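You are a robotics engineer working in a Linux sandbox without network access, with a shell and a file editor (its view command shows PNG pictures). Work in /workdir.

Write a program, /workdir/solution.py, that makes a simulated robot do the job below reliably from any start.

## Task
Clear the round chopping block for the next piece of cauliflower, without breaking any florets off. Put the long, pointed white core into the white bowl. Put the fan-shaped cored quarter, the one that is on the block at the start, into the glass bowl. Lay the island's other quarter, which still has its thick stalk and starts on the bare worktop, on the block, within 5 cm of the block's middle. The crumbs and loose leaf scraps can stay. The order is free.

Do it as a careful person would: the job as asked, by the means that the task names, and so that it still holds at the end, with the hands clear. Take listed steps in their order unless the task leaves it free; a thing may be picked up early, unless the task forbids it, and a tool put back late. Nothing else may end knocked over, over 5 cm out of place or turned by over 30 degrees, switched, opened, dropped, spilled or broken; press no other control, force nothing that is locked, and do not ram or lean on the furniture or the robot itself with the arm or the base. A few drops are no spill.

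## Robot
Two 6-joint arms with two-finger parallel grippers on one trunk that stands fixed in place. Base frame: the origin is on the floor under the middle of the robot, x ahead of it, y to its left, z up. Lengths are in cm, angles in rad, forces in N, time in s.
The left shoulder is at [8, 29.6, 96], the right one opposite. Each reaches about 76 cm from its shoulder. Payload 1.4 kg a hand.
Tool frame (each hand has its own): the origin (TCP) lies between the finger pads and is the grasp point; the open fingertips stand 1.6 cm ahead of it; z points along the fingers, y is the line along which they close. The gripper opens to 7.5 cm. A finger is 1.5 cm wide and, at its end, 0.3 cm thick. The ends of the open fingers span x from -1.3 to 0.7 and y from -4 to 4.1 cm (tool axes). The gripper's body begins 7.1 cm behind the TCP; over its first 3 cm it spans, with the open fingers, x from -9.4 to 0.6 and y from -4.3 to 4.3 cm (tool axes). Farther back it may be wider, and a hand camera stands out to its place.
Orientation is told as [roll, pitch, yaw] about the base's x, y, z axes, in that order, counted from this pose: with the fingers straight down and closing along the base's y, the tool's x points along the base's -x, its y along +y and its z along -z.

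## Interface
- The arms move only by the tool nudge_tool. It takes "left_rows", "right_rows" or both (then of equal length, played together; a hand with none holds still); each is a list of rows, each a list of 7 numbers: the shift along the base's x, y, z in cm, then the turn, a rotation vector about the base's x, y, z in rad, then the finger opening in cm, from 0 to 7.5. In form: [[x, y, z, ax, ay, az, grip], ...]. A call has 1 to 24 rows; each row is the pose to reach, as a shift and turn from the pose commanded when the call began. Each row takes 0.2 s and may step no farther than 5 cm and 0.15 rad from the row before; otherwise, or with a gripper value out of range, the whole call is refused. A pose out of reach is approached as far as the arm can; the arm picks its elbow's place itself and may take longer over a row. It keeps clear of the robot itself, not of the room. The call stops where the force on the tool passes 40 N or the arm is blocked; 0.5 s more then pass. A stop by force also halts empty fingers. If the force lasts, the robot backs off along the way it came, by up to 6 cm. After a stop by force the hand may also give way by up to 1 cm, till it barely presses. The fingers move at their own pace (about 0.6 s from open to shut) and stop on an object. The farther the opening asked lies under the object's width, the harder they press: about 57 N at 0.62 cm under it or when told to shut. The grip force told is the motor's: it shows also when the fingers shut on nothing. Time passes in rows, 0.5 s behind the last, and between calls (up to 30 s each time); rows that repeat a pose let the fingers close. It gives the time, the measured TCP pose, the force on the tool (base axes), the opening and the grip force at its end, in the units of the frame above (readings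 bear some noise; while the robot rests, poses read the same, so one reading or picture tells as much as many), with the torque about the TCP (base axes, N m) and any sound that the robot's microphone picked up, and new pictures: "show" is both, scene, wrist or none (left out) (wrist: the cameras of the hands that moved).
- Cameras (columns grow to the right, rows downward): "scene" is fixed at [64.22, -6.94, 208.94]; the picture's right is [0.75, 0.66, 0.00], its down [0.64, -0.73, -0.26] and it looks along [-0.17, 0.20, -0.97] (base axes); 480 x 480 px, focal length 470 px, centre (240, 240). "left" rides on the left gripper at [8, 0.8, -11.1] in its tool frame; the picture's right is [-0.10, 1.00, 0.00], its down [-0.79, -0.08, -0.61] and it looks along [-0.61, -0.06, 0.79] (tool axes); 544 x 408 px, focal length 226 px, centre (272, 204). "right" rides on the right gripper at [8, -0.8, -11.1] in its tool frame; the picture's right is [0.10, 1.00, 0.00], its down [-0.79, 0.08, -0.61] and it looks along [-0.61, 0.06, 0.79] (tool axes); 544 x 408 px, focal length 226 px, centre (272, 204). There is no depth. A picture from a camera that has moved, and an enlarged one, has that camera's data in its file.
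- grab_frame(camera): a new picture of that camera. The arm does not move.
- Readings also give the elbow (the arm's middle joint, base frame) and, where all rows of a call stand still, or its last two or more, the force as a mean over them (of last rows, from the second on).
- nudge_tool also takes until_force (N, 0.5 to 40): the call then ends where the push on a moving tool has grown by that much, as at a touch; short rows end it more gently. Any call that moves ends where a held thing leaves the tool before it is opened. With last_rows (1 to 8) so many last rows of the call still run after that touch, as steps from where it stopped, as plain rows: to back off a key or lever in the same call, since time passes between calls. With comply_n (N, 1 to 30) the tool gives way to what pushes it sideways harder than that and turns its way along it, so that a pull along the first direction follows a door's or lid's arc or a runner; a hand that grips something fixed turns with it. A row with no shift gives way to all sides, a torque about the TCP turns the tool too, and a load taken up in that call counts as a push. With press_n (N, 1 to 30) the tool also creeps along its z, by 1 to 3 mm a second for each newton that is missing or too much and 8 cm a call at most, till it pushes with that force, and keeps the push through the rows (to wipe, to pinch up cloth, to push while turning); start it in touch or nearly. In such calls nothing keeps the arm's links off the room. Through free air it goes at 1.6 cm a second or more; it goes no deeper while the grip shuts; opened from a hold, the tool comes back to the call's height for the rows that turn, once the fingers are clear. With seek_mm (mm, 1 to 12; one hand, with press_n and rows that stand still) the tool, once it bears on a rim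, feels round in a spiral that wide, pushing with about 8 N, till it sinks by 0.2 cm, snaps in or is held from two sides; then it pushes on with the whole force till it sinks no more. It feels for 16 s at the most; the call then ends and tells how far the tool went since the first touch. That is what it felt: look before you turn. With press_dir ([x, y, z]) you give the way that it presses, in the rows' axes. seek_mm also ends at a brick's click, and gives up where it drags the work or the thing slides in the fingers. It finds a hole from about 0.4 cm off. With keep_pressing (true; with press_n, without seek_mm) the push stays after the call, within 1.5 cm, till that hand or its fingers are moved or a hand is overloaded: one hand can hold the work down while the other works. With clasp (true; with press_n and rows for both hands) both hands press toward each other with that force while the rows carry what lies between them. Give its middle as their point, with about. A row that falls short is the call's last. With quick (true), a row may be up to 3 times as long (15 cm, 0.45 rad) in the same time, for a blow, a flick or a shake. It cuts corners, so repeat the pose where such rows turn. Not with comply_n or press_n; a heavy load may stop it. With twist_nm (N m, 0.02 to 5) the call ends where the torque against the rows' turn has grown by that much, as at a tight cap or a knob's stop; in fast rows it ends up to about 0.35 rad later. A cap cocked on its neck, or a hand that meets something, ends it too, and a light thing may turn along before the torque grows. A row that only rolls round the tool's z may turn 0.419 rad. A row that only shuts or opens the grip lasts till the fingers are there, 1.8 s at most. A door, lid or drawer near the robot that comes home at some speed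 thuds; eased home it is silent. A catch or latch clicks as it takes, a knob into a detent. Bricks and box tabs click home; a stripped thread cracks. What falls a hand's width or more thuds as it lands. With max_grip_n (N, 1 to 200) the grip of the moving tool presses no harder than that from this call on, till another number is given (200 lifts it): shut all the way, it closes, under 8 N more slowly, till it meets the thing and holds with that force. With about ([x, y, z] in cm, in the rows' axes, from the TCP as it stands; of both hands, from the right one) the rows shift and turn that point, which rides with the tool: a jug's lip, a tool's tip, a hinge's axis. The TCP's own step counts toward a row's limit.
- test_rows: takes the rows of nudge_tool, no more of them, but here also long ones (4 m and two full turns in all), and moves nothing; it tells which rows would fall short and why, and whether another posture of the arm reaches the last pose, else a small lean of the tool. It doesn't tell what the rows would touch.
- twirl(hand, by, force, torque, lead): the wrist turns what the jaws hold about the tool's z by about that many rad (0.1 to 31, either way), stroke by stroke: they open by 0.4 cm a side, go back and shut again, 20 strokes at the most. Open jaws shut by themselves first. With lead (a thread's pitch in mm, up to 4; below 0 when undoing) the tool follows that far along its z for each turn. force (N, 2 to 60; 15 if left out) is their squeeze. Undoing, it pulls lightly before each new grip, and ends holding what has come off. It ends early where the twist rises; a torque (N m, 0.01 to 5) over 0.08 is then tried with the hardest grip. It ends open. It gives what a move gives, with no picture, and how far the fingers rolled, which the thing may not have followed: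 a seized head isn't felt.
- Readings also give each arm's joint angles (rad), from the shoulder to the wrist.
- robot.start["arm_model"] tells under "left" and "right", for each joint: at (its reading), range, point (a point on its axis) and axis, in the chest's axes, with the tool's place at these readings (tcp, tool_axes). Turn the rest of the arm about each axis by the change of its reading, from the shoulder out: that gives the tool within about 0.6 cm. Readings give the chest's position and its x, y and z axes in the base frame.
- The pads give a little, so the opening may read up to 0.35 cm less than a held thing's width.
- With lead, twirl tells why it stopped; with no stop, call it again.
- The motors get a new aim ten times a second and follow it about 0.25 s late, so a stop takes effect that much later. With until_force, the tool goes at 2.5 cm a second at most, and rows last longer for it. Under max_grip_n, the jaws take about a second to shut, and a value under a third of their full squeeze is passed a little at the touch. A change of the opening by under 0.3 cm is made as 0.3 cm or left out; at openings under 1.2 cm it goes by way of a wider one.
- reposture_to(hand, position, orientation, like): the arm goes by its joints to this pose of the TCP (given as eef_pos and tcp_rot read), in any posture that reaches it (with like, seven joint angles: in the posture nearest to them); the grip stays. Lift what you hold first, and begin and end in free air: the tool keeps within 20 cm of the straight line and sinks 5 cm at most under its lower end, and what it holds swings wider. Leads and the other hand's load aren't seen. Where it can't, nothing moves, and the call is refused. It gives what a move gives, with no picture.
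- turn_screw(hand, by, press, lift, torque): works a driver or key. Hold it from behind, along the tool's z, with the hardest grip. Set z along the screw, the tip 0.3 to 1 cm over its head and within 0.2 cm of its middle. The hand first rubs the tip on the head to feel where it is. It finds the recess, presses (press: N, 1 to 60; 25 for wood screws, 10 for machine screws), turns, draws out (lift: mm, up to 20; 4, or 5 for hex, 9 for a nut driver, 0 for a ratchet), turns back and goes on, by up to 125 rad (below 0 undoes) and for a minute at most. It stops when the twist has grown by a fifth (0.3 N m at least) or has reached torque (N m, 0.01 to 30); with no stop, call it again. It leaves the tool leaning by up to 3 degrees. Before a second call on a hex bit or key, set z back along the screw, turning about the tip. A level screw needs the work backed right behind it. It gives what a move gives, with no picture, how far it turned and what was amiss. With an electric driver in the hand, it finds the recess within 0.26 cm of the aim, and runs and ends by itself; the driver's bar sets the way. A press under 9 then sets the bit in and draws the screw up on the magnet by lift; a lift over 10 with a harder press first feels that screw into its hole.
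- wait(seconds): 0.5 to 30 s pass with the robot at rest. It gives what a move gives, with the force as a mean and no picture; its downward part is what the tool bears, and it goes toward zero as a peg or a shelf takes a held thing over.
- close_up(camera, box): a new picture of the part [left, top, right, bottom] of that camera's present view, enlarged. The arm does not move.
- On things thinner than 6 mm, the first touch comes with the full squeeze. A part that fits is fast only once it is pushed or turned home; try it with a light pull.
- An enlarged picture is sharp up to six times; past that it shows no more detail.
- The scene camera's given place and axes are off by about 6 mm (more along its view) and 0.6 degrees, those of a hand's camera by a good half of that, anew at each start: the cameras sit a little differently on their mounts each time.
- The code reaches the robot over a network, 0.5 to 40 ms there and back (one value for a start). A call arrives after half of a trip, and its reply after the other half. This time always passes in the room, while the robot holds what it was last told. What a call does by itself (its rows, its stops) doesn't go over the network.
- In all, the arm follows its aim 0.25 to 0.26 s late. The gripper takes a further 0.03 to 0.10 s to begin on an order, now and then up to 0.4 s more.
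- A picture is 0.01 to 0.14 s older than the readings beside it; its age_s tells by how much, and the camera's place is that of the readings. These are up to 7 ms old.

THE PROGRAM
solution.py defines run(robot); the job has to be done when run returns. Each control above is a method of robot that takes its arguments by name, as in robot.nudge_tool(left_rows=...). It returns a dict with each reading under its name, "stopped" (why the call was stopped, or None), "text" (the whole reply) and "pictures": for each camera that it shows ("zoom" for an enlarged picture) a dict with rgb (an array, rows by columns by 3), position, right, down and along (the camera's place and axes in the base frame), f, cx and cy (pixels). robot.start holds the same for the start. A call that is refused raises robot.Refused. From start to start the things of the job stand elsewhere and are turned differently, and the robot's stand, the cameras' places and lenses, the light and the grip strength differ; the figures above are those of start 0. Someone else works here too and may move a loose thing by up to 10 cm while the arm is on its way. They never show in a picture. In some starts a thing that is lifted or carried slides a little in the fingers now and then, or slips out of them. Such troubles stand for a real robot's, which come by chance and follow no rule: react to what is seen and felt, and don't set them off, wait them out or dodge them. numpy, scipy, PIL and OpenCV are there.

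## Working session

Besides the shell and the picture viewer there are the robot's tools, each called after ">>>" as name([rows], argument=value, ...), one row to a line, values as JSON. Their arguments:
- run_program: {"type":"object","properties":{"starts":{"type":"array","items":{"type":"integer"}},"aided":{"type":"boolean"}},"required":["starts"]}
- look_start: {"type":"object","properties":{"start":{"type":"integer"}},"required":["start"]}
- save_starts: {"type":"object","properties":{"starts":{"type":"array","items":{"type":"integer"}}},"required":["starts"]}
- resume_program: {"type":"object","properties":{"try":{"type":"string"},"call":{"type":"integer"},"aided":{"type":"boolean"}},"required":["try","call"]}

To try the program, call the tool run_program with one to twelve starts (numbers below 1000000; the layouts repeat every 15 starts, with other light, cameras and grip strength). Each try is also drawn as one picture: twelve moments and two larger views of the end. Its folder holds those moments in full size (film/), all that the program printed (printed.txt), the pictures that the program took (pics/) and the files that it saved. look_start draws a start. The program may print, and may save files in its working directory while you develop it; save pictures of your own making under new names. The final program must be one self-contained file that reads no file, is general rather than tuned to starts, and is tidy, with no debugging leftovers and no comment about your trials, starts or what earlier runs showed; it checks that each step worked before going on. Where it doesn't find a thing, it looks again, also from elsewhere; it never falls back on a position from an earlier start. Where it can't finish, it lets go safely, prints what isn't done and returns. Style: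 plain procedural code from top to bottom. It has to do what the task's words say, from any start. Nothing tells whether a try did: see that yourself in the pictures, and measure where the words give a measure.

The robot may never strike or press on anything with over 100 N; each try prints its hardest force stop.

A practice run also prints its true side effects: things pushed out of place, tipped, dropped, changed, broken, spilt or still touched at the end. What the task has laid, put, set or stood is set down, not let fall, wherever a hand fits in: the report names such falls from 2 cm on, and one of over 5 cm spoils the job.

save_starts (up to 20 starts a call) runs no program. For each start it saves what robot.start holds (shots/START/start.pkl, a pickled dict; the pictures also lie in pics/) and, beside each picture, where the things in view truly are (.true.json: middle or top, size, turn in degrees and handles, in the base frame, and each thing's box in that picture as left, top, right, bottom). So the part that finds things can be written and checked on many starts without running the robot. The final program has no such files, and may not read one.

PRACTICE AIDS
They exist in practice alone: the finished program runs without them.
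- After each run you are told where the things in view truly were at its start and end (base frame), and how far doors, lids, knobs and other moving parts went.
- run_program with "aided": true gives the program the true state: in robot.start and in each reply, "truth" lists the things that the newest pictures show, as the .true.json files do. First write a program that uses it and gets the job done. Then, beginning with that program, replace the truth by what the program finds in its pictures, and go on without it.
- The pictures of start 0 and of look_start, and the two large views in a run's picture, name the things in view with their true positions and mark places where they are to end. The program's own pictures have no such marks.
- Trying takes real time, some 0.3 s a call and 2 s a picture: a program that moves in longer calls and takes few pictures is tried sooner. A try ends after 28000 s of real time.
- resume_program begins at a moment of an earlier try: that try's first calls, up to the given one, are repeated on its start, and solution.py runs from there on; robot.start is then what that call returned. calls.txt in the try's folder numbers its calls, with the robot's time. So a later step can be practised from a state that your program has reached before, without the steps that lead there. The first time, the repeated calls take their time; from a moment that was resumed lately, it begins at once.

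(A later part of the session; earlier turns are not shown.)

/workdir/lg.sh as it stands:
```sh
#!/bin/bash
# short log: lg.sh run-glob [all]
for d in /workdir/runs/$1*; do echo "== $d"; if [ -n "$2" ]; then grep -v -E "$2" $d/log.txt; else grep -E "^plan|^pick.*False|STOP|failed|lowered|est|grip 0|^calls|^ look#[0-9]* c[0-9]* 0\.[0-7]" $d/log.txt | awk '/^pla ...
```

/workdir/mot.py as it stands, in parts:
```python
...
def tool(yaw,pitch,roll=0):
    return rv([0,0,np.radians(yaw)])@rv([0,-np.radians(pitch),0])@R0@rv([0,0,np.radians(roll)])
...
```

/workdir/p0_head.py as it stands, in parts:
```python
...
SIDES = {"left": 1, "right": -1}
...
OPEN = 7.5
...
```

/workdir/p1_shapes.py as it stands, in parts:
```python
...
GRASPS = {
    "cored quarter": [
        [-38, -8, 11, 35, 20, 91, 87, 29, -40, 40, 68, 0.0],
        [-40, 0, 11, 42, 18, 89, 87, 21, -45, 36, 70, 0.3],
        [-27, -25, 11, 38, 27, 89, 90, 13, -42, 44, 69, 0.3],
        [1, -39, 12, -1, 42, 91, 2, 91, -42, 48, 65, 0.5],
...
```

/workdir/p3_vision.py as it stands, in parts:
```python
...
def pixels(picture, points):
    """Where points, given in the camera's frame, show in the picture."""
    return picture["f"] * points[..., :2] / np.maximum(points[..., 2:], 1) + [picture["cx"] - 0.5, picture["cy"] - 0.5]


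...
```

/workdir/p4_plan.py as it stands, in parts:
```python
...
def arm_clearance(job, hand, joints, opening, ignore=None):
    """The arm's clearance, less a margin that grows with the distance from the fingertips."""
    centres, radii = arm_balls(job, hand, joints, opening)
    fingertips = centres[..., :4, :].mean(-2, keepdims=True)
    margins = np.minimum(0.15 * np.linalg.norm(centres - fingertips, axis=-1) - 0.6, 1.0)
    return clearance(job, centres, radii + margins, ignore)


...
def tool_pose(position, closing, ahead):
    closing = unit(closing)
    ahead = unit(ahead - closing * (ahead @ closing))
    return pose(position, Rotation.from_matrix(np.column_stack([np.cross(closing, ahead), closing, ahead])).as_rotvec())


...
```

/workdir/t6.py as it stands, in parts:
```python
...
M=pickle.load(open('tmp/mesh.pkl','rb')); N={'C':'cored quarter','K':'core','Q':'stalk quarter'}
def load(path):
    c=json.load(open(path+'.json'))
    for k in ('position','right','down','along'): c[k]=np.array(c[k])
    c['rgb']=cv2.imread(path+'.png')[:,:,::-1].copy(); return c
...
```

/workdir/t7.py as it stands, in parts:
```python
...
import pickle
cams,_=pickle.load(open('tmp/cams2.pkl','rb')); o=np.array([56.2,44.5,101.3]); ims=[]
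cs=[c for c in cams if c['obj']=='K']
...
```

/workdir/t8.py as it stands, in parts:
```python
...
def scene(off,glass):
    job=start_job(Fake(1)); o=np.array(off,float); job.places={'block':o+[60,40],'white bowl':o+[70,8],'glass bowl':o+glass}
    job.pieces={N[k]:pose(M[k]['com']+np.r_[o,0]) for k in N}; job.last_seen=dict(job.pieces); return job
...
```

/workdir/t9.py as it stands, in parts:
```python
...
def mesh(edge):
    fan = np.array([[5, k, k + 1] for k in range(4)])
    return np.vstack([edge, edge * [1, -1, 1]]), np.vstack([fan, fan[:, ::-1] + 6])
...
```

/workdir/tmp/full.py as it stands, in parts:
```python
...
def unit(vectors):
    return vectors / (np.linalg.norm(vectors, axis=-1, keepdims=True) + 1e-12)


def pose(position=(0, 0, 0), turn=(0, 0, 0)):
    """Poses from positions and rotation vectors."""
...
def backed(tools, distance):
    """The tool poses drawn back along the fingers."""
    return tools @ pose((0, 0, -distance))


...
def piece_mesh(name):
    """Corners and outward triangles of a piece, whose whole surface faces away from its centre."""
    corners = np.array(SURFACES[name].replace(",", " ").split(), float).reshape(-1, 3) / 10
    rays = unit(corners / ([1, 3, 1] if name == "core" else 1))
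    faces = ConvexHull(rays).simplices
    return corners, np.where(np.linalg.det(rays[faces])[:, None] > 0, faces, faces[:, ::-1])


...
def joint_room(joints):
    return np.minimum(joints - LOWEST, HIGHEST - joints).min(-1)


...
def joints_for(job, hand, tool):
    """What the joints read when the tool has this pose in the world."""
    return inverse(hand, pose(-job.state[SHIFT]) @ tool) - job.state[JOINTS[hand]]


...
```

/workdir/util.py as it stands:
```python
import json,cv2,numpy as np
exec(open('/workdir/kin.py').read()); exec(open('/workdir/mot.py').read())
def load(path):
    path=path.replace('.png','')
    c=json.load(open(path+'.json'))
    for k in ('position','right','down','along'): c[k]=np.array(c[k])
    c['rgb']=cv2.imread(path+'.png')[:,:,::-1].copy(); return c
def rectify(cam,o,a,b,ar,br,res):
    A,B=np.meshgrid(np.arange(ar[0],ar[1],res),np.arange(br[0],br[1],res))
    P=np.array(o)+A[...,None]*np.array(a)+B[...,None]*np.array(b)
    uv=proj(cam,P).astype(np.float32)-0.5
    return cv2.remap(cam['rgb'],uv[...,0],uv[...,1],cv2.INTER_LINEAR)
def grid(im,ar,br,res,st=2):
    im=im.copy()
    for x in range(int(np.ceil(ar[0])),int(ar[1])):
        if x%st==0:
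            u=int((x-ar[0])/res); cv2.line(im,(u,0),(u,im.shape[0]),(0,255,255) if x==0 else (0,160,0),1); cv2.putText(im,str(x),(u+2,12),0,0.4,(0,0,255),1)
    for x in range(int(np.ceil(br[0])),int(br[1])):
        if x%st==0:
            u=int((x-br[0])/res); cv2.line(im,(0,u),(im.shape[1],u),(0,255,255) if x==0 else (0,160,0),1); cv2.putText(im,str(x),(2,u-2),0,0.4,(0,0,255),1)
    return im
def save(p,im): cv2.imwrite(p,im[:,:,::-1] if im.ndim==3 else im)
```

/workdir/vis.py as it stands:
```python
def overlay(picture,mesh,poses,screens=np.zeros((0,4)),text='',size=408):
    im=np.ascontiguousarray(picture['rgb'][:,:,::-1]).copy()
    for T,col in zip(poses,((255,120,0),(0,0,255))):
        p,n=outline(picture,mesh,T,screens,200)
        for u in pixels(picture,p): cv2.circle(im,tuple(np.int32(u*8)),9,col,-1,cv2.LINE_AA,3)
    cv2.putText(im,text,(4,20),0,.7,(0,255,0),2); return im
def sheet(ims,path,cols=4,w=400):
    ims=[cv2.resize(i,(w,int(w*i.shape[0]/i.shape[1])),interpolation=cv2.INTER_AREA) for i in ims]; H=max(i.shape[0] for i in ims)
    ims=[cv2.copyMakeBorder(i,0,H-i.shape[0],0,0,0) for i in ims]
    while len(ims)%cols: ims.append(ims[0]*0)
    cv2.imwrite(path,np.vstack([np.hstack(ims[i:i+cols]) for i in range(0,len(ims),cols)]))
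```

```bash
cd /workdir; for r in 012 013 017; do ./lg.sh $r | grep -E "==|plan|grip 0|pick"; done | cut -c1-140; python - <<'E'
import json,glob
for s in range(15):
    f=glob.glob(f'shots/{s}/pics/*scene.true.json')
    if not f: continue
    t=json.load(open(f[0]))
    t=t if isinstance(t,list) else t.get('things',t)
    print(s,[(x['name'][:12],x.get('centre',x.get('top'))[:2],round(x.get('yaw',0))) for x in t if any(k in x['name'] for k in ('glass','quarter','core','chopping'))])
E
```

```text
== /workdir/runs/012_start13
plan cored quarter left 3.2/2.4 g[-13 -37 14] z[ 0.67 0.57 -0.47] y[0.2 0.47 0.86] rel z 97.6 tilt 37
 grip 0 c27 w6.92 F29.8
plan core left 7.3/5.9 g[-4 -3 12] z[ 0.29 0.43 -0.85] y[ 0.95 -0. 0.32] rel z 99.6 tilt 82
 grip 0 c77 w3.38 F24.5
plan stalk quarter left 0.4/0.2 g[ 0 -25 18] z[ 0.78 0.3 -0.55] y[0.28 0.62 0.74] rel z 102.6 tilt 1
 grip 0 c125 w6.89 F29.5
== /workdir/runs/013_start0
plan cored quarter left 1.8/2.5 g[-13 -37 14] z[ 0.69 0.57 -0.45] y[0.18 0.47 0.87] rel z 97.4 tilt 39
 grip 0 c25 w6.76 F26.8 dz 0.0
plan core left 10.6/10.8 g[ -9 -14 12] z[ 0.42 0.58 -0.69] y[-0.91 0.28 -0.32] rel z 102.1 tilt 24
 grip 0 c84 w3.36 F23.5 dz 0.0
plan stalk quarter left -1.2/0.2 g[ 0 -25 18] z[ 0.79 0.3 -0.53] y[0.26 0.62 0.74] rel z 102.6 tilt 1
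 grip 0 c133 w7.08 F25.9 dz 0.0
== /workdir/runs/013_start5
plan cored quarter right 1.7/2.4 g[-13 -37 14] z[ 0.67 0.57 -0.46] y[0.18 0.48 0.86] rel z 97.5 tilt 38
 grip 0 c21 w6.77 F25.1 dz 0.0
plan core right 5.1/4.5 g[-11 -12 12] z[ 0.5 0.52 -0.69] y[-0.86 0.39 -0.33] rel z 98.0 tilt 28
pick c76 False
plan core right 9.9/5.0 g[-21 13 16] z[ 0.79 0.01 -0.61] y[0.42 0.73 0.54] rel z 98.1 tilt 30
 grip 0 c106 w0.0 F39.3 dz 0.0
pick c106 False
plan core right 10.2/5.8 g[-16 -2 19] z[ 0.49 0.46 -0.74] y[0.74 0.23 0.63] rel z 98.9 tilt 41
 grip 0 c145 w0.0 F0.7 dz 0.0
pick c145 False
plan core right 11.6/5.3 g[-21 13 17] z[ 0.79 0.02 -0.61] y[0.41 0.73 0.54] rel z 98.6 tilt 31
 grip 0 c172 w0.0 F0.1 dz 0.0
pick c172 False
plan core right 11.3/6.5 g[-16 -18 13] z[ 0.26 0.79 -0.56] y[-0.9 -0.01 -0.43] rel z 99.5 tilt 27
pick c210 False
plan core right 8.9/4.1 g[-18 30 16] z[ 0.87 -0.11 -0.48] y[0.43 0.63 0.64] rel z 97.1 tilt 46
 grip 0 c242 w0.01 F0.0 dz 0.0
pick c242 False
plan core right 9.9/3.9 g[-19 31 17] z[ 0.87 -0.11 -0.48] y[0.43 0.63 0.64] rel z 96.9 tilt 45
 grip 0 c268 w0.0 F0.1 dz 0.0
pick c268 False
plan core right 10.4/3.8 g[-19 16 14] z[ 0.81 0.16 -0.56] y[0.13 0.89 0.44] rel z 97.2 tilt 33
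 grip 0 c297 w0.0 F0.1 dz 0.0
pick c297 False
plan core right 11.0/3.5 g[-19 31 17] z[ 0.87 -0.12 -0.48] y[0.44 0.63 0.64] rel z 96.5 tilt 47
 grip 0 c322 w0.0 F0.0 dz 0.0
pick c322 False
plan core right 12.5/4.3 g[-19 16 14] z[ 0.82 0.15 -0.56] y[0.13 0.89 0.44] rel z 97.7 tilt 10
 grip 0 c350 w0.07 F0.1 dz 0.0
pick c350 False
plan core right 11.9/2.9 g[-19 31 17] z[ 0.87 -0.12 -0.48] y[0.43 0.63 0.64] rel z 96.1 tilt 39
 grip 0 c377 w0.0 F0.0 dz 0.0
pick c377 False
plan core right 13.0/3.4 g[-19 16 14] z[ 0.82 0.16 -0.56] y[0.13 0.89 0.44] rel z 96.8 tilt 33
 grip 0 c400 w0.0 F39.3 dz 0.0
pick c400 False
plan core right 13.7/4.8 g[-30 -19 17] z[ 0.22 0.85 -0.48] y[-0.75 -0.16 -0.64] rel z 96.8 tilt 33
 grip 0 c423 w0.0 F6.8 dz 0.0
pick c423 False
== /workdir/runs/013_start6
plan cored quarter right 1.8/2.5 g[-13 -37 14] z[ 0.7 0.57 -0.44] y[0.18 0.46 0.87] rel z 97.6 tilt 36
 grip 0 c26 w6.7 F25.3 dz 0.0
plan core left 12.3/11.5 g[-10 -11 11] z[ 0.51 0.5 -0.69] y[-0.85 0.42 -0.32] rel z 102.2 tilt 33
pick c89 False
plan core left 12.7/12.8 g[-8 14 12] z[ 0.61 -0.38 -0.69] y[0.74 0.59 0.32] rel z 103.5 tilt 39
 grip 0 c113 w0.0 F30.4 dz 0.0
pick c113 False
plan core left 11.7/9.4 g[-6 29 16] z[ 0.73 -0.44 -0.53] y[0.69 0.49 0.53] rel z 102.5 tilt 44
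 grip 0 c149 w0.0 F0.0 dz 0.0
pick c149 False
plan core left 14.1/12.0 g[-10 12 12] z[ 0.7 -0.16 -0.69] y[0.5 0.81 0.32] rel z 104.1 tilt 40
 grip 0 c178 w0.0 F42.1 dz 0.0
pick c178 False
plan core left 13.9/8.8 g[-24 28 18] z[ 0.84 -0.26 -0.48] y[0.53 0.56 0.64] rel z 101.5 tilt 49
 grip 0 c227 w0.0 F0.0 dz 0.0
pick c227 False
plan core left 14.8/10.4 g[-3 24 13] z[ 0.52 -0.64 -0.56] y[0.85 0.32 0.43] rel z 102.9 tilt 48
 grip 0 c267 w0.4 F0.1 dz 0.0
pick c267 False
plan core left 15.5/9.7 g[-3 24 13] z[ 0.59 -0.58 -0.56] y[0.81 0.4 0.43] rel z 102.3 tilt 44
 grip 0 c291 w1.26 F23.6 dz 0.0
pick c291 False
plan core left 18.1/10.8 g[-3 24 13] z[ 0.71 -0.43 -0.56] y[0.69 0.57 0.44] rel z 103.5 tilt 52
 grip 0 c315 w0.0 F0.1 dz 0.0
pick c315 False
plan core left 19.3/9.5 g[-5 28 15] z[ 0.71 -0.46 -0.53] y[0.7 0.49 0.52] rel z 102.6 tilt 43
 grip 0 c342 w0.07 F0.0 dz 0.0
pick c342 False
plan core left 18.5/11.9 g[-24 28 17] z[ 0.85 -0.22 -0.48] y[0.51 0.57 0.64] rel z 103.4 tilt 41
 grip 0 c371 w0.0 F0.1 dz 0.0
pick c371 False
plan core left 17.2/9.1 g[-23 28 17] z[ 0.85 -0.21 -0.48] y[0.5 0.58 0.64] rel z 101.5 tilt 45
 grip 0 c397 w0.04 F0.1 dz 0.0
pick c397 False
== /workdir/runs/017_start1
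plan cored quarter left 1.8/2.5 g[-13 -37 14] z[ 0.69 0.57 -0.44] y[0.17 0.46 0.87] rel z 97.6 tilt 38
 grip 0 c22 w6.77 F27.5 dz 0.0
plan core left 1.4/2.2 g[-8 4 8] z[ 0.45 0.09 -0.89] y[0.87 0.17 0.46] rel z 99.4 tilt 65
 grip 0 c79 w3.28 F24.6 dz 0.0
 grip 0 c85 w0.0 F44.2 dz 0.0
plan core left 4.6/2.9 g[ 3 -22 10] z[ 0.38 0.37 -0.85] y[0.87 0.15 0.46] rel z 99.8 tilt 88
pick c124 False
plan core left 4.3/5.0 g[ 6 18 1] z[ 0.47 0.1 -0.88] y[-0.88 0.1 -0.46] rel z 97.8 tilt 93
pick c172 False
plan core left 6.4/5.7 g[ 8 16 0] z[ 0.52 0.09 -0.85] y[-0.81 0.37 -0.46] rel z 98.2 tilt 92
pick c208 False
plan core left 4.8/5.1 g[ 6 15 -1] z[ 0.4 0.13 -0.91] y[-0.85 0.42 -0.31] rel z 97.3 tilt 118
pick c244 False
plan core left 4.5/2.2 g[ -1 -10 5] z[ 0.51 0.14 -0.85] y[ 0.84 -0.28 0.46] rel z 99.4 tilt 87
plan core left 4.3/2.2 g[-1 -8 4] z[ 0.48 -0. -0.88] y[ 0.84 -0.28 0.46] rel z 99.2 tilt 76
pick c282 False
plan core left 2.7/2.1 g[ 5 -23 12] z[ 0.47 0.1 -0.88] y[ 0.88 -0.09 0.46] rel z 99.3 tilt 99
pick c314 False
plan core left 6.2/4.0 g[ 1 14 -4] z[ 0.66 -0.16 -0.73] y[-0.31 0.83 -0.46] rel z 97.5 tilt 139
plan core left 4.1/4.8 g[-2 14 -6] z[ 0.52 -0.01 -0.85] y[-0.5 0.8 -0.31] rel z 97.9 tilt 134
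pick c356 False
plan core left 10.0/7.4 g[ 8 16 4] z[ 0.41 0.14 -0.9 ] y[-0.32 0.95 -0. ] rel z 99.4 tilt 132
pick c393 False
plan core left 8.8/6.6 g[ 1 14 0] z[ 0.34 0.52 -0.78] y[-0.5 0.81 0.31] rel z 98.3 tilt 95
plan core left 9.1/6.0 g[-1 16 0] z[ 0.31 0.41 -0.85] y[-0.32 0.89 0.31] rel z 97.8 tilt 89
pick c433 False
plan core left 12.3/7.6 g[11 14 4] z[ 0.37 0.22 -0.9 ] y[-0.51 0.86 -0. ] rel z 99.3 tilt 118
pick c472 False
plan core left 9.5/7.5 g[ 9 13 1] z[ 0.6 0.01 -0.8 ] y[-0.62 0.63 -0.46] rel z 98.6 tilt 92
pick c530 False
== /workdir/runs/017_start2
plan cored quarter left 1.8/2.7 g[-27 -25 11] z[ 0.88 0.13 -0.45] y[0.4 0.26 0.88] rel z 98.1 tilt 38
 grip 0 c30 w6.97 F26.3 dz 0.0
plan core left 1.4/2.1 g[-8 4 8] z[ 0.45 0.1 -0.89] y[0.87 0.18 0.46] rel z 99.2 tilt 60
 grip 0 c75 w3.5 F22.6 dz 0.0
 grip 0 c77 w0.0 F27.8 dz 0.0
pick c77 False
plan core left 3.1/3.2 g[-5 18 9] z[ 0.36 0.39 -0.85] y[-0.86 -0.22 -0.46] rel z 96.7 tilt 43
 grip 0 c114 w4.62 F0.1 dz 0.0
plan core left 1.9/2.1 g[ -5 -18 9] z[ 0.48 0.05 -0.88] y[0.81 0.36 0.46] rel z 99.3 tilt 63
 grip 0 c161 w3.07 F24.4 dz 0.0
plan stalk quarter left 0.3/1.0 g[-24 -23 32] z[ 0.78 -0.16 -0.6 ] y[0.58 0.55 0.61] rel z 102.6 tilt 1
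 grip 0 c204 w7.04 F24.0 dz 0.0
== /workdir/runs/017_start5
plan cored quarter right 1.7/2.4 g[-13 -37 14] z[ 0.67 0.57 -0.47] y[0.19 0.48 0.85] rel z 97.5 tilt 37
 grip 0 c27 w6.7 F25.3 dz 0.0
plan core right 3.4/2.2 g[ -9 -13 9] z[ 0.31 0.52 -0.8 ] y[0.86 0.2 0.46] rel z 99.2 tilt 94
 grip 0 c87 w3.38 F24.1 dz 0.0
plan stalk quarter right -0.2/1.2 g[ 0 -25 18] z[ 0.79 0.32 -0.52] y[0.24 0.62 0.75] rel z 102.6 tilt 1
 grip 0 c128 w7.09 F25.0 dz 0.0
== /workdir/runs/017_start6
plan cored quarter right 1.9/2.6 g[-13 -37 14] z[ 0.69 0.57 -0.44] y[0.18 0.46 0.87] rel z 97.7 tilt 37
 grip 0 c21 w6.7 F25.0 dz 0.0
plan core left 10.3/10.3 g[ -5 -18 9] z[ 0.45 -0.16 -0.88] y[ 0.89 -0.01 0.46] rel z 101.6 tilt 86
 grip 0 c77 w2.74 F23.7 dz 0.0
plan stalk quarter left 0.3/1.0 g[-24 -23 32] z[ 0.79 -0.16 -0.59] y[0.57 0.54 0.62] rel z 102.6 tilt 0
 grip 0 c128 w0.0 F28.8 dz 0.0
pick c128 False
plan stalk quarter left 1.8/1.0 g[-24 -23 32] z[ 0.8 -0.11 -0.6 ] y[0.54 0.57 0.62] rel z 102.6 tilt 1
 grip 0 c153 w2.92 F24.2 dz 0.0
pick c153 False
plan stalk quarter left 2.5/1.7 g[-17 -31 28] z[ 0.74 -0.56 -0.38] y[0.65 0.44 0.62] rel z 102.7 tilt 3
 grip 0 c186 w2.66 F24.6 dz 0.0
pick c186 False
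plan stalk quarter left 3.3/1.0 g[-24 -23 32] z[ 0.81 -0.06 -0.59] y[0.5 0.61 0.62] rel z 102.6 tilt 1
 grip 0 c213 w3.17 F24.2 dz 0.0
pick c213 False
plan stalk quarter left 4.1/1.7 g[-17 -31 28] z[ 0.77 -0.51 -0.38] y[0.62 0.48 0.62] rel z 102.6 tilt 3
 grip 0 c235 w2.48 F25.2 dz 0.0
pick c235 False
plan stalk quarter left 4.8/1.0 g[-24 -23 32] z[ 0.8 -0.06 -0.59] y[0.5 0.61 0.62] rel z 102.6 tilt 1
 grip 0 c262 w0.0 F7.5 dz 0.0
pick c262 False
plan stalk quarter left 5.5/1.7 g[-17 -31 28] z[ 0.68 -0.63 -0.38] y[0.69 0.37 0.62] rel z 102.6 tilt 3
 grip 0 c295 w2.59 F25.4 dz 0.0
pick c295 False
plan stalk quarter left 6.3/1.0 g[-24 -23 32] z[ 0.78 -0.2 -0.59] y[0.6 0.51 0.62] rel z 102.6 tilt 1
 grip 0 c323 w2.88 F24.3 dz 0.0
pick c323 False
plan stalk quarter left 7.0/1.7 g[-17 -31 28] z[ 0.67 -0.64 -0.38] y[0.7 0.37 0.61] rel z 102.7 tilt 3
 grip 0 c347 w2.45 F25.9 dz 0.0
pick c347 False
plan stalk quarter left 7.8/1.0 g[-24 -23 32] z[ 0.78 -0.21 -0.59] y[0.6 0.51 0.61] rel z 102.6 tilt 1
 grip 0 c373 w2.84 F25.5 dz 0.0
pick c373 False
plan stalk quarter left 8.5/1.7 g[-17 -31 28] z[ 0.68 -0.63 -0.38] y[0.69 0.37 0.62] rel z 102.7 tilt 3
 grip 0 c407 w2.45 F25.2 dz 0.0
pick c407 False
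plan stalk quarter left 9.3/1.0 g[-24 -23 32] z[ 0.78 -0.21 -0.59] y[0.6 0.51 0.61] rel z 102.6 tilt 1
 grip 0 c433 w3.02 F26.1 dz 0.0
pick c433 False
0 [('cauliflower ', [61.2, 49.8], 90), ('cored caulif', [60.4, 31.8], 90), ('glass bowl', [49.2, -2.5], 74), ('cauliflower ', [45.0, 23.9], -90), ('chopping blo', [65.0, 45.0], 90)]
1 [('cauliflower ', [56.2, 44.8], 90), ('cored caulif', [55.4, 26.8], 90), ('glass bowl', [45.6, -4.5], 76), ('cauliflower ', [40.0, 18.9], -90), ('chopping blo', [60.0, 40.0], 90)]
2 [('cauliflower ', [56.2, 44.8], 90), ('cored caulif', [55.4, 26.8], 90), ('glass bowl', [44.8, -4.2], -11), ('cauliflower ', [40.0, 18.9], -90), ('chopping blo', [60.0, 40.0], 90)]
3 [('cauliflower ', [56.2, 44.8], 90), ('cored caulif', [55.4, 26.8], 90), ('glass bowl', [45.2, 1.5], -86), ('cauliflower ', [40.0, 18.9], -90), ('chopping blo', [60.0, 40.0], 90)]
4 [('cauliflower ', [56.2, 44.8], 90), ('cored caulif', [55.4, 26.8], 90), ('glass bowl', [42.6, -3.2], -48), ('cauliflower ', [40.0, 18.9], -90), ('chopping blo', [60.0, 40.0], 90)]
5 [('cauliflower ', [56.2, 4.8], 90), ('cored caulif', [55.4, -13.2], 90), ('glass bowl', [45.5, -51.4], -13), ('cauliflower ', [40.0, -21.1], -90), ('chopping blo', [60.0, 0.0], 90)]
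6 [('cauliflower ', [61.2, 29.8], 90), ('cored caulif', [60.4, 11.8], 90), ('glass bowl', [51.6, -14.5], 7), ('cauliflower ', [45.0, 3.9], -90), ('chopping blo', [65.0, 25.0], 90)]
7 [('cauliflower ', [56.2, 44.8], 90), ('cored caulif', [55.4, 26.8], 90), ('glass bowl', [43.4, -6.5], 163), ('cauliflower ', [40.0, 18.9], -90), ('chopping blo', [60.0, 40.0], 90)]
8 [('cauliflower ', [56.2, 44.8], 90), ('cored caulif', [55.4, 26.8], 90), ('glass bowl', [43.7, -7.5], 121), ('cauliflower ', [40.0, 18.9], -90), ('chopping blo', [60.0, 40.0], 90)]
9 [('cauliflower ', [56.2, 44.8], 90), ('cored caulif', [55.4, 26.8], 90), ('glass bowl', [46.0, -7.2], -83), ('cauliflower ', [40.0, 18.9], -90), ('chopping blo', [60.0, 40.0], 90)]
10 [('cauliflower ', [56.2, 44.8], 90), ('cored caulif', [55.4, 26.8], 90), ('glass bowl', [44.2, -1.8], 57), ('cauliflower ', [40.0, 18.9], -90), ('chopping blo', [60.0, 40.0], 90)]
11 [('cauliflower ', [61.2, 49.8], 90), ('cored caulif', [60.4, 31.8], 90), ('glass bowl', [48.4, -4.8], 93), ('cauliflower ', [45.0, 23.9], -90), ('chopping blo', [65.0, 45.0], 90)]
12 [('cauliflower ', [56.2, 44.8], 90), ('cored caulif', [55.4, 26.8], 90), ('glass bowl', [44.4, -5.7], -15), ('cauliflower ', [40.0, 18.9], -90), ('chopping blo', [60.0, 40.0], 90)]
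13 [('cauliflower ', [56.2, 44.8], 90), ('cored caulif', [55.4, 26.8], 90), ('glass bowl', [42.7, -9.6], 80), ('cauliflower ', [40.0, 18.9], -90), ('chopping blo', [60.0, 40.0], 90)]
14 [('cauliflower ', [56.2, 14.8], 90), ('cored caulif', [55.4, -3.2], 90), ('glass bowl', [45.0, -33.2], 158), ('cauliflower ', [40.0, -11.1], -90), ('chopping blo', [60.0, 10.0], 90), ('round choppi', [60.0, 10.1], 90)]
```

```bash
cd /workdir; cat > t16.py <<'E'
from t8 import *
LAY={0:((5,5),(49.2,-2.5)),1:((0,0),(45.6,-4.5)),2:((0,0),(44.8,-4.2)),3:((0,0),(45.2,1.5)),4:((0,0),(42.6,-3.2)),5:((0,-40),(45.5,-51.4)),6:((5,-15),(51.6,-14.5)),10:((0,0),(44.2,-1.8)),11:((5,5),(48.4,-4.8)),13:((0,0),(42.7,-9.6)),14:((0,-30),(45,-33.2))}
def lay(n): o,g=LAY[n]; return scene(o,np.array(g)-o)
if __name__=='__main__':
  for n in (2,3,4,6,10,14):
    job=lay(n); name='stalk quarter'; job.pieces={name:job.pieces[name]}
    for gi in (0,1,2,3):
      row=np.array(GRASPS[name][gi]); tool=job.pieces[name]@tool_pose(row[:3]/10,row[3:6],row[6:9]); ang=np.arange(-30,31,10); tools=tool@pose(turn=np.outer(np.radians(ang),[0,1,0]))
      for hand in SIDES:
        J=joints_for(job,hand,np.array([tools,backed(tools,3),backed(tools,6)])); room=joint_room(J).min(0)
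        if room.max()>0.03: print(n,gi,hand[0],'room',room.round(2),'gap',arm_clearance(job,hand,J,OPEN,name).min(0).round(1))
E
python t16.py
```

```text
2 0 l room [ 0.28  0.5   0.55  0.52  0.53  0.2  -0.11] gap [-0.2  1.3  0.4 -1.  -1.8 -3.1 -2.7]
2 0 r room [0.12 0.32 0.43 0.51 0.57 0.63 0.69] gap [-0.2  1.3  0.4 -1.  -1.8 -3.1 -2.7]
2 1 l room [ 0.4   0.62  0.64  0.62  0.43  0.12 -0.2 ] gap [ 0.9  1.2 -0.1 -1.4 -2.2 -2.8 -2.9]
2 1 r room [0.06 0.26 0.38 0.47 0.54 0.61 0.66] gap [ 0.9  1.2 -0.1 -1.4 -2.2 -2.8 -2.9]
2 2 l room [ 0.08 -0.23 -0.61 -1.05 -1.35 -1.62 -1.86] gap [-2.8 -3.  -3.  -3.1  0.3  3.6  4.4]
2 2 r room [ 0.72  0.77  0.82  0.88  0.7   0.29 -0.42] gap [-2.8 -3.  -3.  -3.2 -3.  -3.4 -3.1]
2 3 r room [-0.46 -0.16  0.04  0.18  0.27  0.35  0.41] gap [-2.3 -2.4 -2.2 -1.9 -0.3  1.3  1.7]
3 0 l room [ 0.28  0.5   0.55  0.52  0.53  0.2  -0.11] gap [-0.2 -1.6 -3.1 -3.3 -2.7 -3.2 -3.1]
3 0 r room [0.12 0.32 0.43 0.51 0.57 0.63 0.69] gap [-0.2 -1.6 -3.1 -3.3 -2.7 -3.2 -3.1]
3 1 l room [ 0.4   0.62  0.64  0.62  0.43  0.12 -0.2 ] gap [-0.6 -2.2 -2.4 -2.8 -3.1 -3.  -3. ]
3 1 r room [0.06 0.26 0.38 0.47 0.54 0.61 0.66] gap [-0.6 -2.2 -2.4 -2.8 -3.1 -3.  -3. ]
3 2 l room [ 0.08 -0.23 -0.61 -1.05 -1.35 -1.62 -1.86] gap [-2.9 -3.  -2.9 -2.8 -2.9 -1.8  1.3]
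3 2 r room [ 0.72  0.77  0.82  0.88  0.7   0.29 -0.42] gap [-2.9 -3.  -2.9 -2.8 -3.2 -3.4 -2.3]
3 3 r room [-0.46 -0.16  0.04  0.18  0.27  0.35  0.41] gap [-3.2 -3.5 -3.3 -2.7 -2.7 -1.1  0.3]
4 0 l room [ 0.28  0.5   0.55  0.52  0.53  0.2  -0.11] gap [-0.2 -0.4 -1.8 -2.8 -3.2 -3.2 -3.4]
4 0 r room [0.12 0.32 0.43 0.51 0.57 0.63 0.69] gap [-0.2 -0.4 -1.8 -2.8 -3.2 -3.2 -3.4]
4 1 l room [ 0.4   0.62  0.64  0.62  0.43  0.12 -0.2 ] gap [ 0.6 -0.8 -2.2 -3.2 -2.8 -2.9 -3.5]
4 1 r room [0.06 0.26 0.38 0.47 0.54 0.61 0.66] gap [ 0.6 -0.8 -2.2 -3.2 -2.8 -2.9 -3.5]
4 2 l room [ 0.08 -0.23 -0.61 -1.05 -1.35 -1.62 -1.86] gap [-3.  -3.1 -3.4 -3.  -0.5  2.5  3.3]
4 2 r room [ 0.72  0.77  0.82  0.88  0.7   0.29 -0.42] gap [-3.  -3.1 -3.4 -2.9 -3.3 -3.2 -3.1]
4 3 r room [-0.46 -0.16  0.04  0.18  0.27  0.35  0.41] gap [-3.  -3.1 -2.7 -1.9 -1.7 -0.7  1.2]
6 0 l room [ 0.59  0.51  0.47  0.48 -0.2  -0.8  -1.32] gap [-0.2  0.1 -1.6 -3.2 -2.9 -1.2  4.1]
6 0 r room [0.36 0.6  0.7  0.76 0.82 0.87 0.93] gap [-0.2  0.1 -1.6 -3.2 -2.9 -3.1 -3.2]
6 1 l room [ 0.66  0.59  0.56  0.35 -0.36 -0.93 -1.44] gap [ 0.9 -0.4 -2.2 -2.8 -3.3  1.8  4.5]
6 1 r room [0.43 0.6  0.67 0.73 0.8  0.85 0.92] gap [ 0.9 -0.4 -2.2 -2.8 -3.3 -3.1 -3.2]
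6 2 r room [ 0.94  1.    0.82  0.67  0.41 -0.24 -0.85] gap [-2.9 -3.1 -3.1 -3.  -3.1 -4.  -3.2]
6 3 r room [-1.06 -0.8  -0.5  -0.26 -0.07  0.07  0.17] gap [-3.2 -3.3 -2.5 -2.4 -1.4  0.5  1.7]
10 0 l room [ 0.28  0.5   0.55  0.52  0.53  0.2  -0.11] gap [-0.2 -0.4 -2.  -3.2 -2.6 -3.3 -3.6]
10 0 r room [0.12 0.32 0.43 0.51 0.57 0.63 0.69] gap [-0.2 -0.4 -2.  -3.2 -2.6 -3.3 -3.6]
10 1 l room [ 0.4   0.62  0.64  0.62  0.43  0.12 -0.2 ] gap [ 0.6 -1.  -2.6 -2.7 -3.  -3.3 -3.3]
10 1 r room [0.06 0.26 0.38 0.47 0.54 0.61 0.66] gap [ 0.6 -1.  -2.6 -2.7 -3.  -3.3 -3.3]
10 2 l room [ 0.08 -0.23 -0.61 -1.05 -1.35 -1.62 -1.86] gap [-2.9 -2.7 -3.  -3.6 -2.   1.2  2.9]
10 2 r room [ 0.72  0.77  0.82  0.88  0.7   0.29 -0.42] gap [-2.9 -2.7 -3.  -3.6 -3.2 -3.6 -3. ]
10 3 r room [-0.46 -0.16  0.04  0.18  0.27  0.35  0.41] gap [-2.6 -2.8 -2.7 -2.4 -1.7 -0.4  1.5]
14 0 l room [ 0.36  0.34 -0.28 -0.8  -1.43 -1.98 -2.46] gap [-0.2  1.2 -1.  -0.7 -0.9 -0.9 -0.1]
14 0 r room [0.35 0.38 0.45 0.54 0.66 0.8  0.79] gap [-0.2  1.2 -0.4 -1.6 -2.8 -3.2 -3.4]
14 1 l room [ 0.43  0.43 -0.38 -0.89 -1.51 -2.05 -2.54] gap [ 0.9  0.6 -0.5 -0.3 -0.5 -0.5  0.4]
14 1 r room [0.47 0.51 0.57 0.66 0.78 0.9  0.78] gap [ 0.9  0.6 -0.8 -2.  -3.2 -3.3 -3.6]
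14 2 r room [ 0.72  0.71  0.61  0.39  0.06 -0.28 -0.77] gap [-2.9 -3.  -3.4 -3.  -3.2 -3.1 -3.5]
```

```bash
cd /workdir; cat t12.py | head -30; ls tmp; ls runs; ls runs/012_start13 runs/017_start6
```

```text
from t6 import *
ims=[]
for d in ('012_start13','013_start6','013_start5','013_start0'):
    V=pickle.load(open(f'runs/{d}/views.pkl','rb')); nK=len(piece_mesh('core')[0]); seen=[]
    for v in V:
        if v['n']==nK and v['share']>0.9:
            c=np.linalg.inv(v['placed'])[:3,3]
            if all(unit(c)@s<0.975 for s in seen):
                seen.append(unit(c)); p=v['picture']; u=pixels(p,v['placed'][:3,3]); h=int(p['f']*7.5/v['placed'][2,3]); k=300/(2*h)
                A=np.array([[k,0,150-k*u[0]],[0,k,150-k*u[1]]]); im=cv2.warpAffine(p['rgb'][...,::-1],A,(300,300),flags=cv2.INTER_CUBIC)
                pts,_=outline(p,piece_mesh('core'),v['placed'],count=70)
                for q in pixels(p,pts): cv2.circle(im,tuple(np.int32((q*k+A[:,2])*8)),8,(0,0,255),-1,cv2.LINE_AA,3)
                cv2.putText(im,str(unit(c).round(1)),(2,14),0,.5,(0,255,0),1); ims.append(im)
print(len(ims)); sheet(ims[:20],'tmp/a.png',5,300)
a.png
c.txt
cams.pkl
cams2.pkl
carveC.png
carveK.png
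carveQ.png
drop.py
full.py
gC.pkl
gQ.pkl
k.txt
m0.png
m1.png
m2.png
m3.png
mesh.pkl
mvs.pkl
planes.pkl
q.txt
sfm1.pkl
sfm2.pkl
shape.pkl
views.pkl
vox.pkl
x.png
002_start6
003_start1
004_start3
005_start1
005_start11
005_start12
005_start13
005_start14
005_start16
005_start19
005_start3
005_start4
005_start5
005_start6
005_start7
006_start13
007_start13
008_start13
009_start13
010_start13
011_start13
012_start13
013_start0
013_start5
013_start6
014_start0
015_start0
016_start13
017_start1
017_start2
017_start5
017_start6
runs/012_start13:
calls.txt
film
film.png
fits0.png
fits1.png
log.txt
pics
printed.txt
solution.py
views.pkl

runs/017_start6:
calls.txt
film
film.png
fits0.png
fits1.png
fits2.png
fits3.png
fits4.png
fits5.png
fits6.png
log.txt
pics
printed.txt
solution.py
views.pkl
```

View /workdir/start0/pics/000_scene.png

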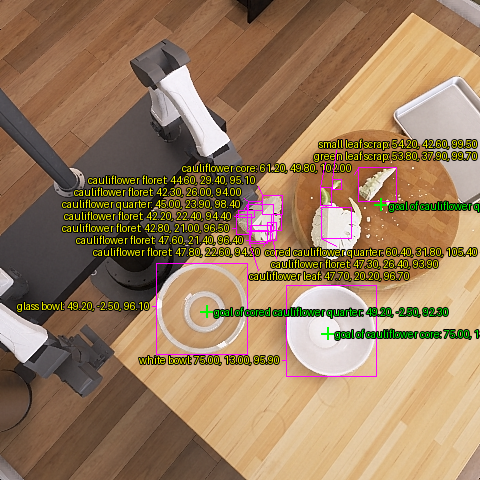

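```bash
cd /workdir; cat > t17.py <<'E'
from t6 import *
import sys
name=N[sys.argv[1]]; ims=[]; mesh=piece_mesh(name); seen=[]
V=pickle.load(open('tmp/cams2.pkl','rb')); print(type(V), len(V))
for d in glob.glob('runs/01[237]*'):
    for v in pickle.load(open(f'{d}/views.pkl','rb')):
        if v['n']==len(mesh[0]) and v['share']>0.85 and 13<v['placed'][2,3]<30:
            c=np.linalg.inv(v['placed'])[:3,3]
            if all(unit(c)@s<0.97 for s in seen):
                seen.append(unit(c)); p=v['picture']; u=pixels(p,v['placed'][:3,3]); h=int(p['f']*9/v['placed'][2,3]); k=380/(2*h)
                A=np.array([[k,0,190-k*u[0]],[0,k,190-k*u[1]]]); im=cv2.warpAffine(p['rgb'][...,::-1],A,(380,380),flags=cv2.INTER_CUBIC)
                cv2.putText(im,str(unit(c).round(1)),(2,14),0,.5,(0,255,0),1); ims.append(im)
print(len(ims)); sheet(ims[:12],'tmp/a.png',4,380)
E
python t17.py Q; cat showmesh.py; cat start0/pics/000_scene.true.json 2>/dev/null | head -5; python - <<'E'
import json
for x in json.load(open('/workdir/shots/1/pics/000_scene.true.json')):
    if 'caul' in x['name']: print({k:v for k,v in x.items() if k!='box'})
E
```

```text
<class 'tuple'> 2
4
import pickle,cv2,numpy as np,sys
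M=pickle.load(open(sys.argv[1] if len(sys.argv)>1 else 'tmp/mesh.pkl','rb')); rows=[]
for n in 'QCK':
    V,T=M[n]['V'],M[n]['T']; row=[]
    for az,el in ((180,89),(180,10),(270,10),(0,10),(90,10),(180,-89)):
        a,e=np.radians([az,el]); d=np.array([np.cos(a)*np.cos(e),np.sin(a)*np.cos(e),np.sin(e)]); r=np.cross([0,0,1],d); r/=np.linalg.norm(r); u=np.cross(d,r)
        im=np.full((260,260,3),40,np.uint8); uv=np.c_[V@r,-V@u]*15+130; N=np.cross(V[T[:,1]]-V[T[:,0]],V[T[:,2]]-V[T[:,0]]); N/=np.linalg.norm(N,axis=1)[:,None]
        for t in np.argsort((V[T]@d).mean(1)):
            if N[t]@d>0: g=int(np.clip(90+150*(N[t]@(d*.7+u*.6+r*.3)),0,255)); cv2.fillConvexPoly(im,np.int32(uv[T[t]]*16),(g,g,g),shift=4)
        cv2.putText(im,f'{n} {az} {el}',(4,14),0,.45,(0,255,0)); row.append(im)
    rows.append(np.hstack(row))
cv2.imwrite('tmp/a.png',np.vstack(rows))Traceback (most recent call last):
  File "<stdin>", line 3, in <module>
TypeError: string indices must be integers, not 'str'
```

View /workdir/tmp/a.png

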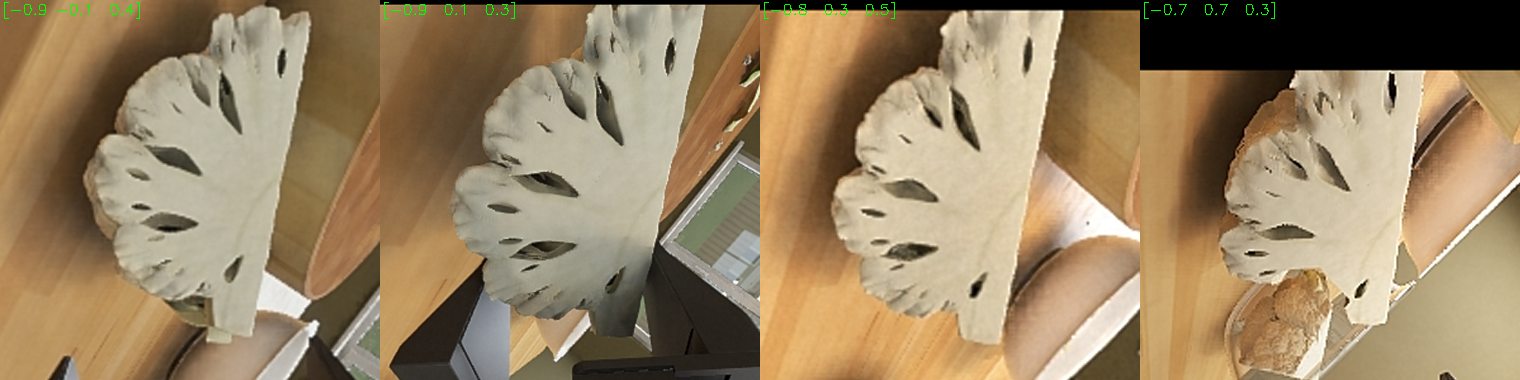

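```bash
cd /workdir; python - <<'E'
import pickle,json
c,p=pickle.load(open('tmp/cams2.pkl','rb')); print(type(c),len(c)); x=c[0] if isinstance(c,list) else list(c.values())[0]; print({k:(getattr(v,'shape',v)) for k,v in x.items()} if isinstance(x,dict) else type(x))
t=json.load(open('/workdir/shots/1/pics/000_scene.true.json')); print(t.keys())
for k,v in t.items():
    if isinstance(v,list):
        for x in v:
            if isinstance(x,dict) and 'caul' in x['name']: print({k:v for k,v in x.items() if k!='box'})
E
head -30 carve.py
```

```text
<class 'list'> 130
{'position': (3,), 'right': (3,), 'down': (3,), 'along': (3,), 'f': 489.8, 'cx': 333.9, 'cy': 425.4, 'age_s': 0.042, 'rgb': (408, 544, 3), 'obj': 'C', 'id': 0, 'kind': 'left'}
dict_keys(['time_s', 'things'])
{'name': 'cauliflower core', 'centre': [56.2, 44.8, 102.0], 'size': [11.5, 4.0, 5.6], 'yaw': 90.0, 'tilt': 0, 'foot_top_z': [99.2, 104.8]}
{'name': 'cored cauliflower quarter', 'centre': [55.4, 26.8, 105.4], 'size': [7.3, 6.9, 3.3], 'yaw': 90.0, 'tilt': 0, 'foot_top_z': [103.7, 107.0]}
{'name': 'cauliflower quarter', 'centre': [40.0, 18.9, 98.4], 'size': [8.7, 5.3, 5.8], 'yaw': -90.0, 'tilt': 0, 'foot_top_z': [95.5, 101.3]}
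{'name': 'cauliflower floret', 'centre': [39.6, 24.4, 95.1], 'size': [6.2, 6.0, 5.1], 'yaw': -90.0, 'tilt': 0, 'foot_top_z': [92.6, 97.7]}
{'name': 'cauliflower floret', 'centre': [37.3, 21.0, 94.0], 'size': [4.5, 5.1, 5.1], 'yaw': -90.0, 'tilt': 0, 'foot_top_z': [91.4, 96.5]}
{'name': 'cauliflower floret', 'centre': [42.3, 21.4, 93.9], 'size': [4.7, 5.0, 5.0], 'yaw': -90.0, 'tilt': 0, 'foot_top_z': [91.4, 96.4]}
{'name': 'cauliflower floret', 'centre': [37.2, 17.4, 94.4], 'size': [4.2, 5.8, 5.6], 'yaw': -90.0, 'tilt': 0, 'foot_top_z': [91.6, 97.3]}
{'name': 'cauliflower floret', 'centre': [52.5, 28.6, 104.6], 'size': [4.2, 5.1, 4.9], 'yaw': 90.0, 'tilt': 0, 'foot_top_z': [102.1, 107.0]}
{'name': 'cauliflower floret', 'centre': [37.8, 16.0, 96.5], 'size': [3.8, 4.9, 5.2], 'yaw': -90.0, 'tilt': 0, 'foot_top_z': [93.9, 99.1]}
{'name': 'cauliflower floret', 'centre': [42.8, 17.6, 94.2], 'size': [4.5, 5.9, 5.7], 'yaw': -90.0, 'tilt': 0, 'foot_top_z': [91.4, 97.1]}
{'name': 'cauliflower floret', 'centre': [53.5, 27.0, 102.0], 'size': [5.7, 6.1, 5.6], 'yaw': 90.0, 'tilt': 0, 'foot_top_z': [99.2, 104.8]}
from util import *
import pickle
from scipy import ndimage as ni
cams,P=pickle.load(open('tmp/cams.pkl','rb'))
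BOX={'Q':((33,11,91.4),(47,29,103)),'C':((48,17,99.2),(64,34.5,108.5)),'K':((52,38,99.2),(61,52,106))}
res=0.15; out={}
for n,(lo,hi) in BOX.items():
    ax=[np.arange(lo[i]+res/2,hi[i],res) for i in range(3)]
    G=np.stack(np.meshgrid(*ax,indexing='ij'),-1); F=G.reshape(-1,3)
    cs=[c for c in cams if c['obj']==n]
    UV=[np.floor(proj(c,F)).astype(np.int16) for c in cs]
    def vote(masks):
        bad=np.zeros(len(F),np.int8)
        for c,uv,m in zip(cs,UV,masks):
            H,W=m.shape; ok=(uv[:,0]>=0)&(uv[:,0]<W)&(uv[:,1]>=0)&(uv[:,1]<H)
            bad[ok]+=~m[uv[ok,1],uv[ok,0]]
        return bad
    def sil(occ,uv,shape):
        m=np.zeros(shape,np.uint8); u=uv[occ]; u=u[(u[:,0]>=0)&(u[:,0]<shape[1])&(u[:,1]>=0)&(u[:,1]<shape[0])]; m[u[:,1],u[:,0]]=1
        return cv2.morphologyEx(cv2.dilate(m,np.ones((3,3))),cv2.MORPH_CLOSE,np.ones((7,7)))
    masks=[]
    for c in cs:
        im=cv2.GaussianBlur(c['rgb'],(0,0),1).astype(float); r,g,b=im.transpose(2,0,1)+1
        bg=(b/r<0.5)&(g/r<0.72) if c['kind']!='scene' else (g/r<0.84)&(b/r<0.62)
        m=ni.binary_fill_holes(~bg); masks.append(m)
    occ=vote(masks)<=2
    for it in range(3):
        lab,k=ni.label(ni.binary_opening(occ.reshape(G.shape[:3]),iterations=1)); occ=(lab==np.argmax(np.bincount(lab.ravel())[1:])+1).ravel()
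        masks=[]
        for c,uv in zip(cs,UV):
```

```bash
cd /workdir; cat > t18.py <<'E'
from t6 import *
import sys
cams,_=pickle.load(open('tmp/cams2.pkl','rb')); k=sys.argv[1]; com=M[k]['com']; tgt=com+np.array(eval(sys.argv[2])); half=float(sys.argv[3]); ims=[]; seen=[]
for c in cams:
    if c['obj']!=k: continue
    d=unit(c['position']-tgt)
    if any(d@s>0.96 for s in seen): continue
    seen.append(d)
    fw=-d; r=unit(np.cross(fw,[0,0,1])); dn=np.cross(fw,r); dist=np.linalg.norm(c['position']-tgt)
    u,v=np.meshgrid(np.linspace(-half,half,300),np.linspace(-half,half,300)); P=tgt+u[...,None]*r+v[...,None]*dn
    L=(P-c['position'])@np.c_[c['right'],c['down'],c['along']]; src=pixels(c,L).astype(np.float32)
    im=cv2.remap(c['rgb'][...,::-1].copy(),src,None,cv2.INTER_CUBIC); cv2.putText(im,str(d.round(1)),(2,14),0,.5,(0,255,0),1); ims.append((np.arctan2(d[1],d[0])%(2*np.pi),im))
ims.sort(key=lambda x:x[0]); print(len(ims)); sheet([i for _,i in ims][:20],'tmp/a.png',5,300)
E
python t18.py Q "[0,-1,1]" 7.5
```

```text
18
```

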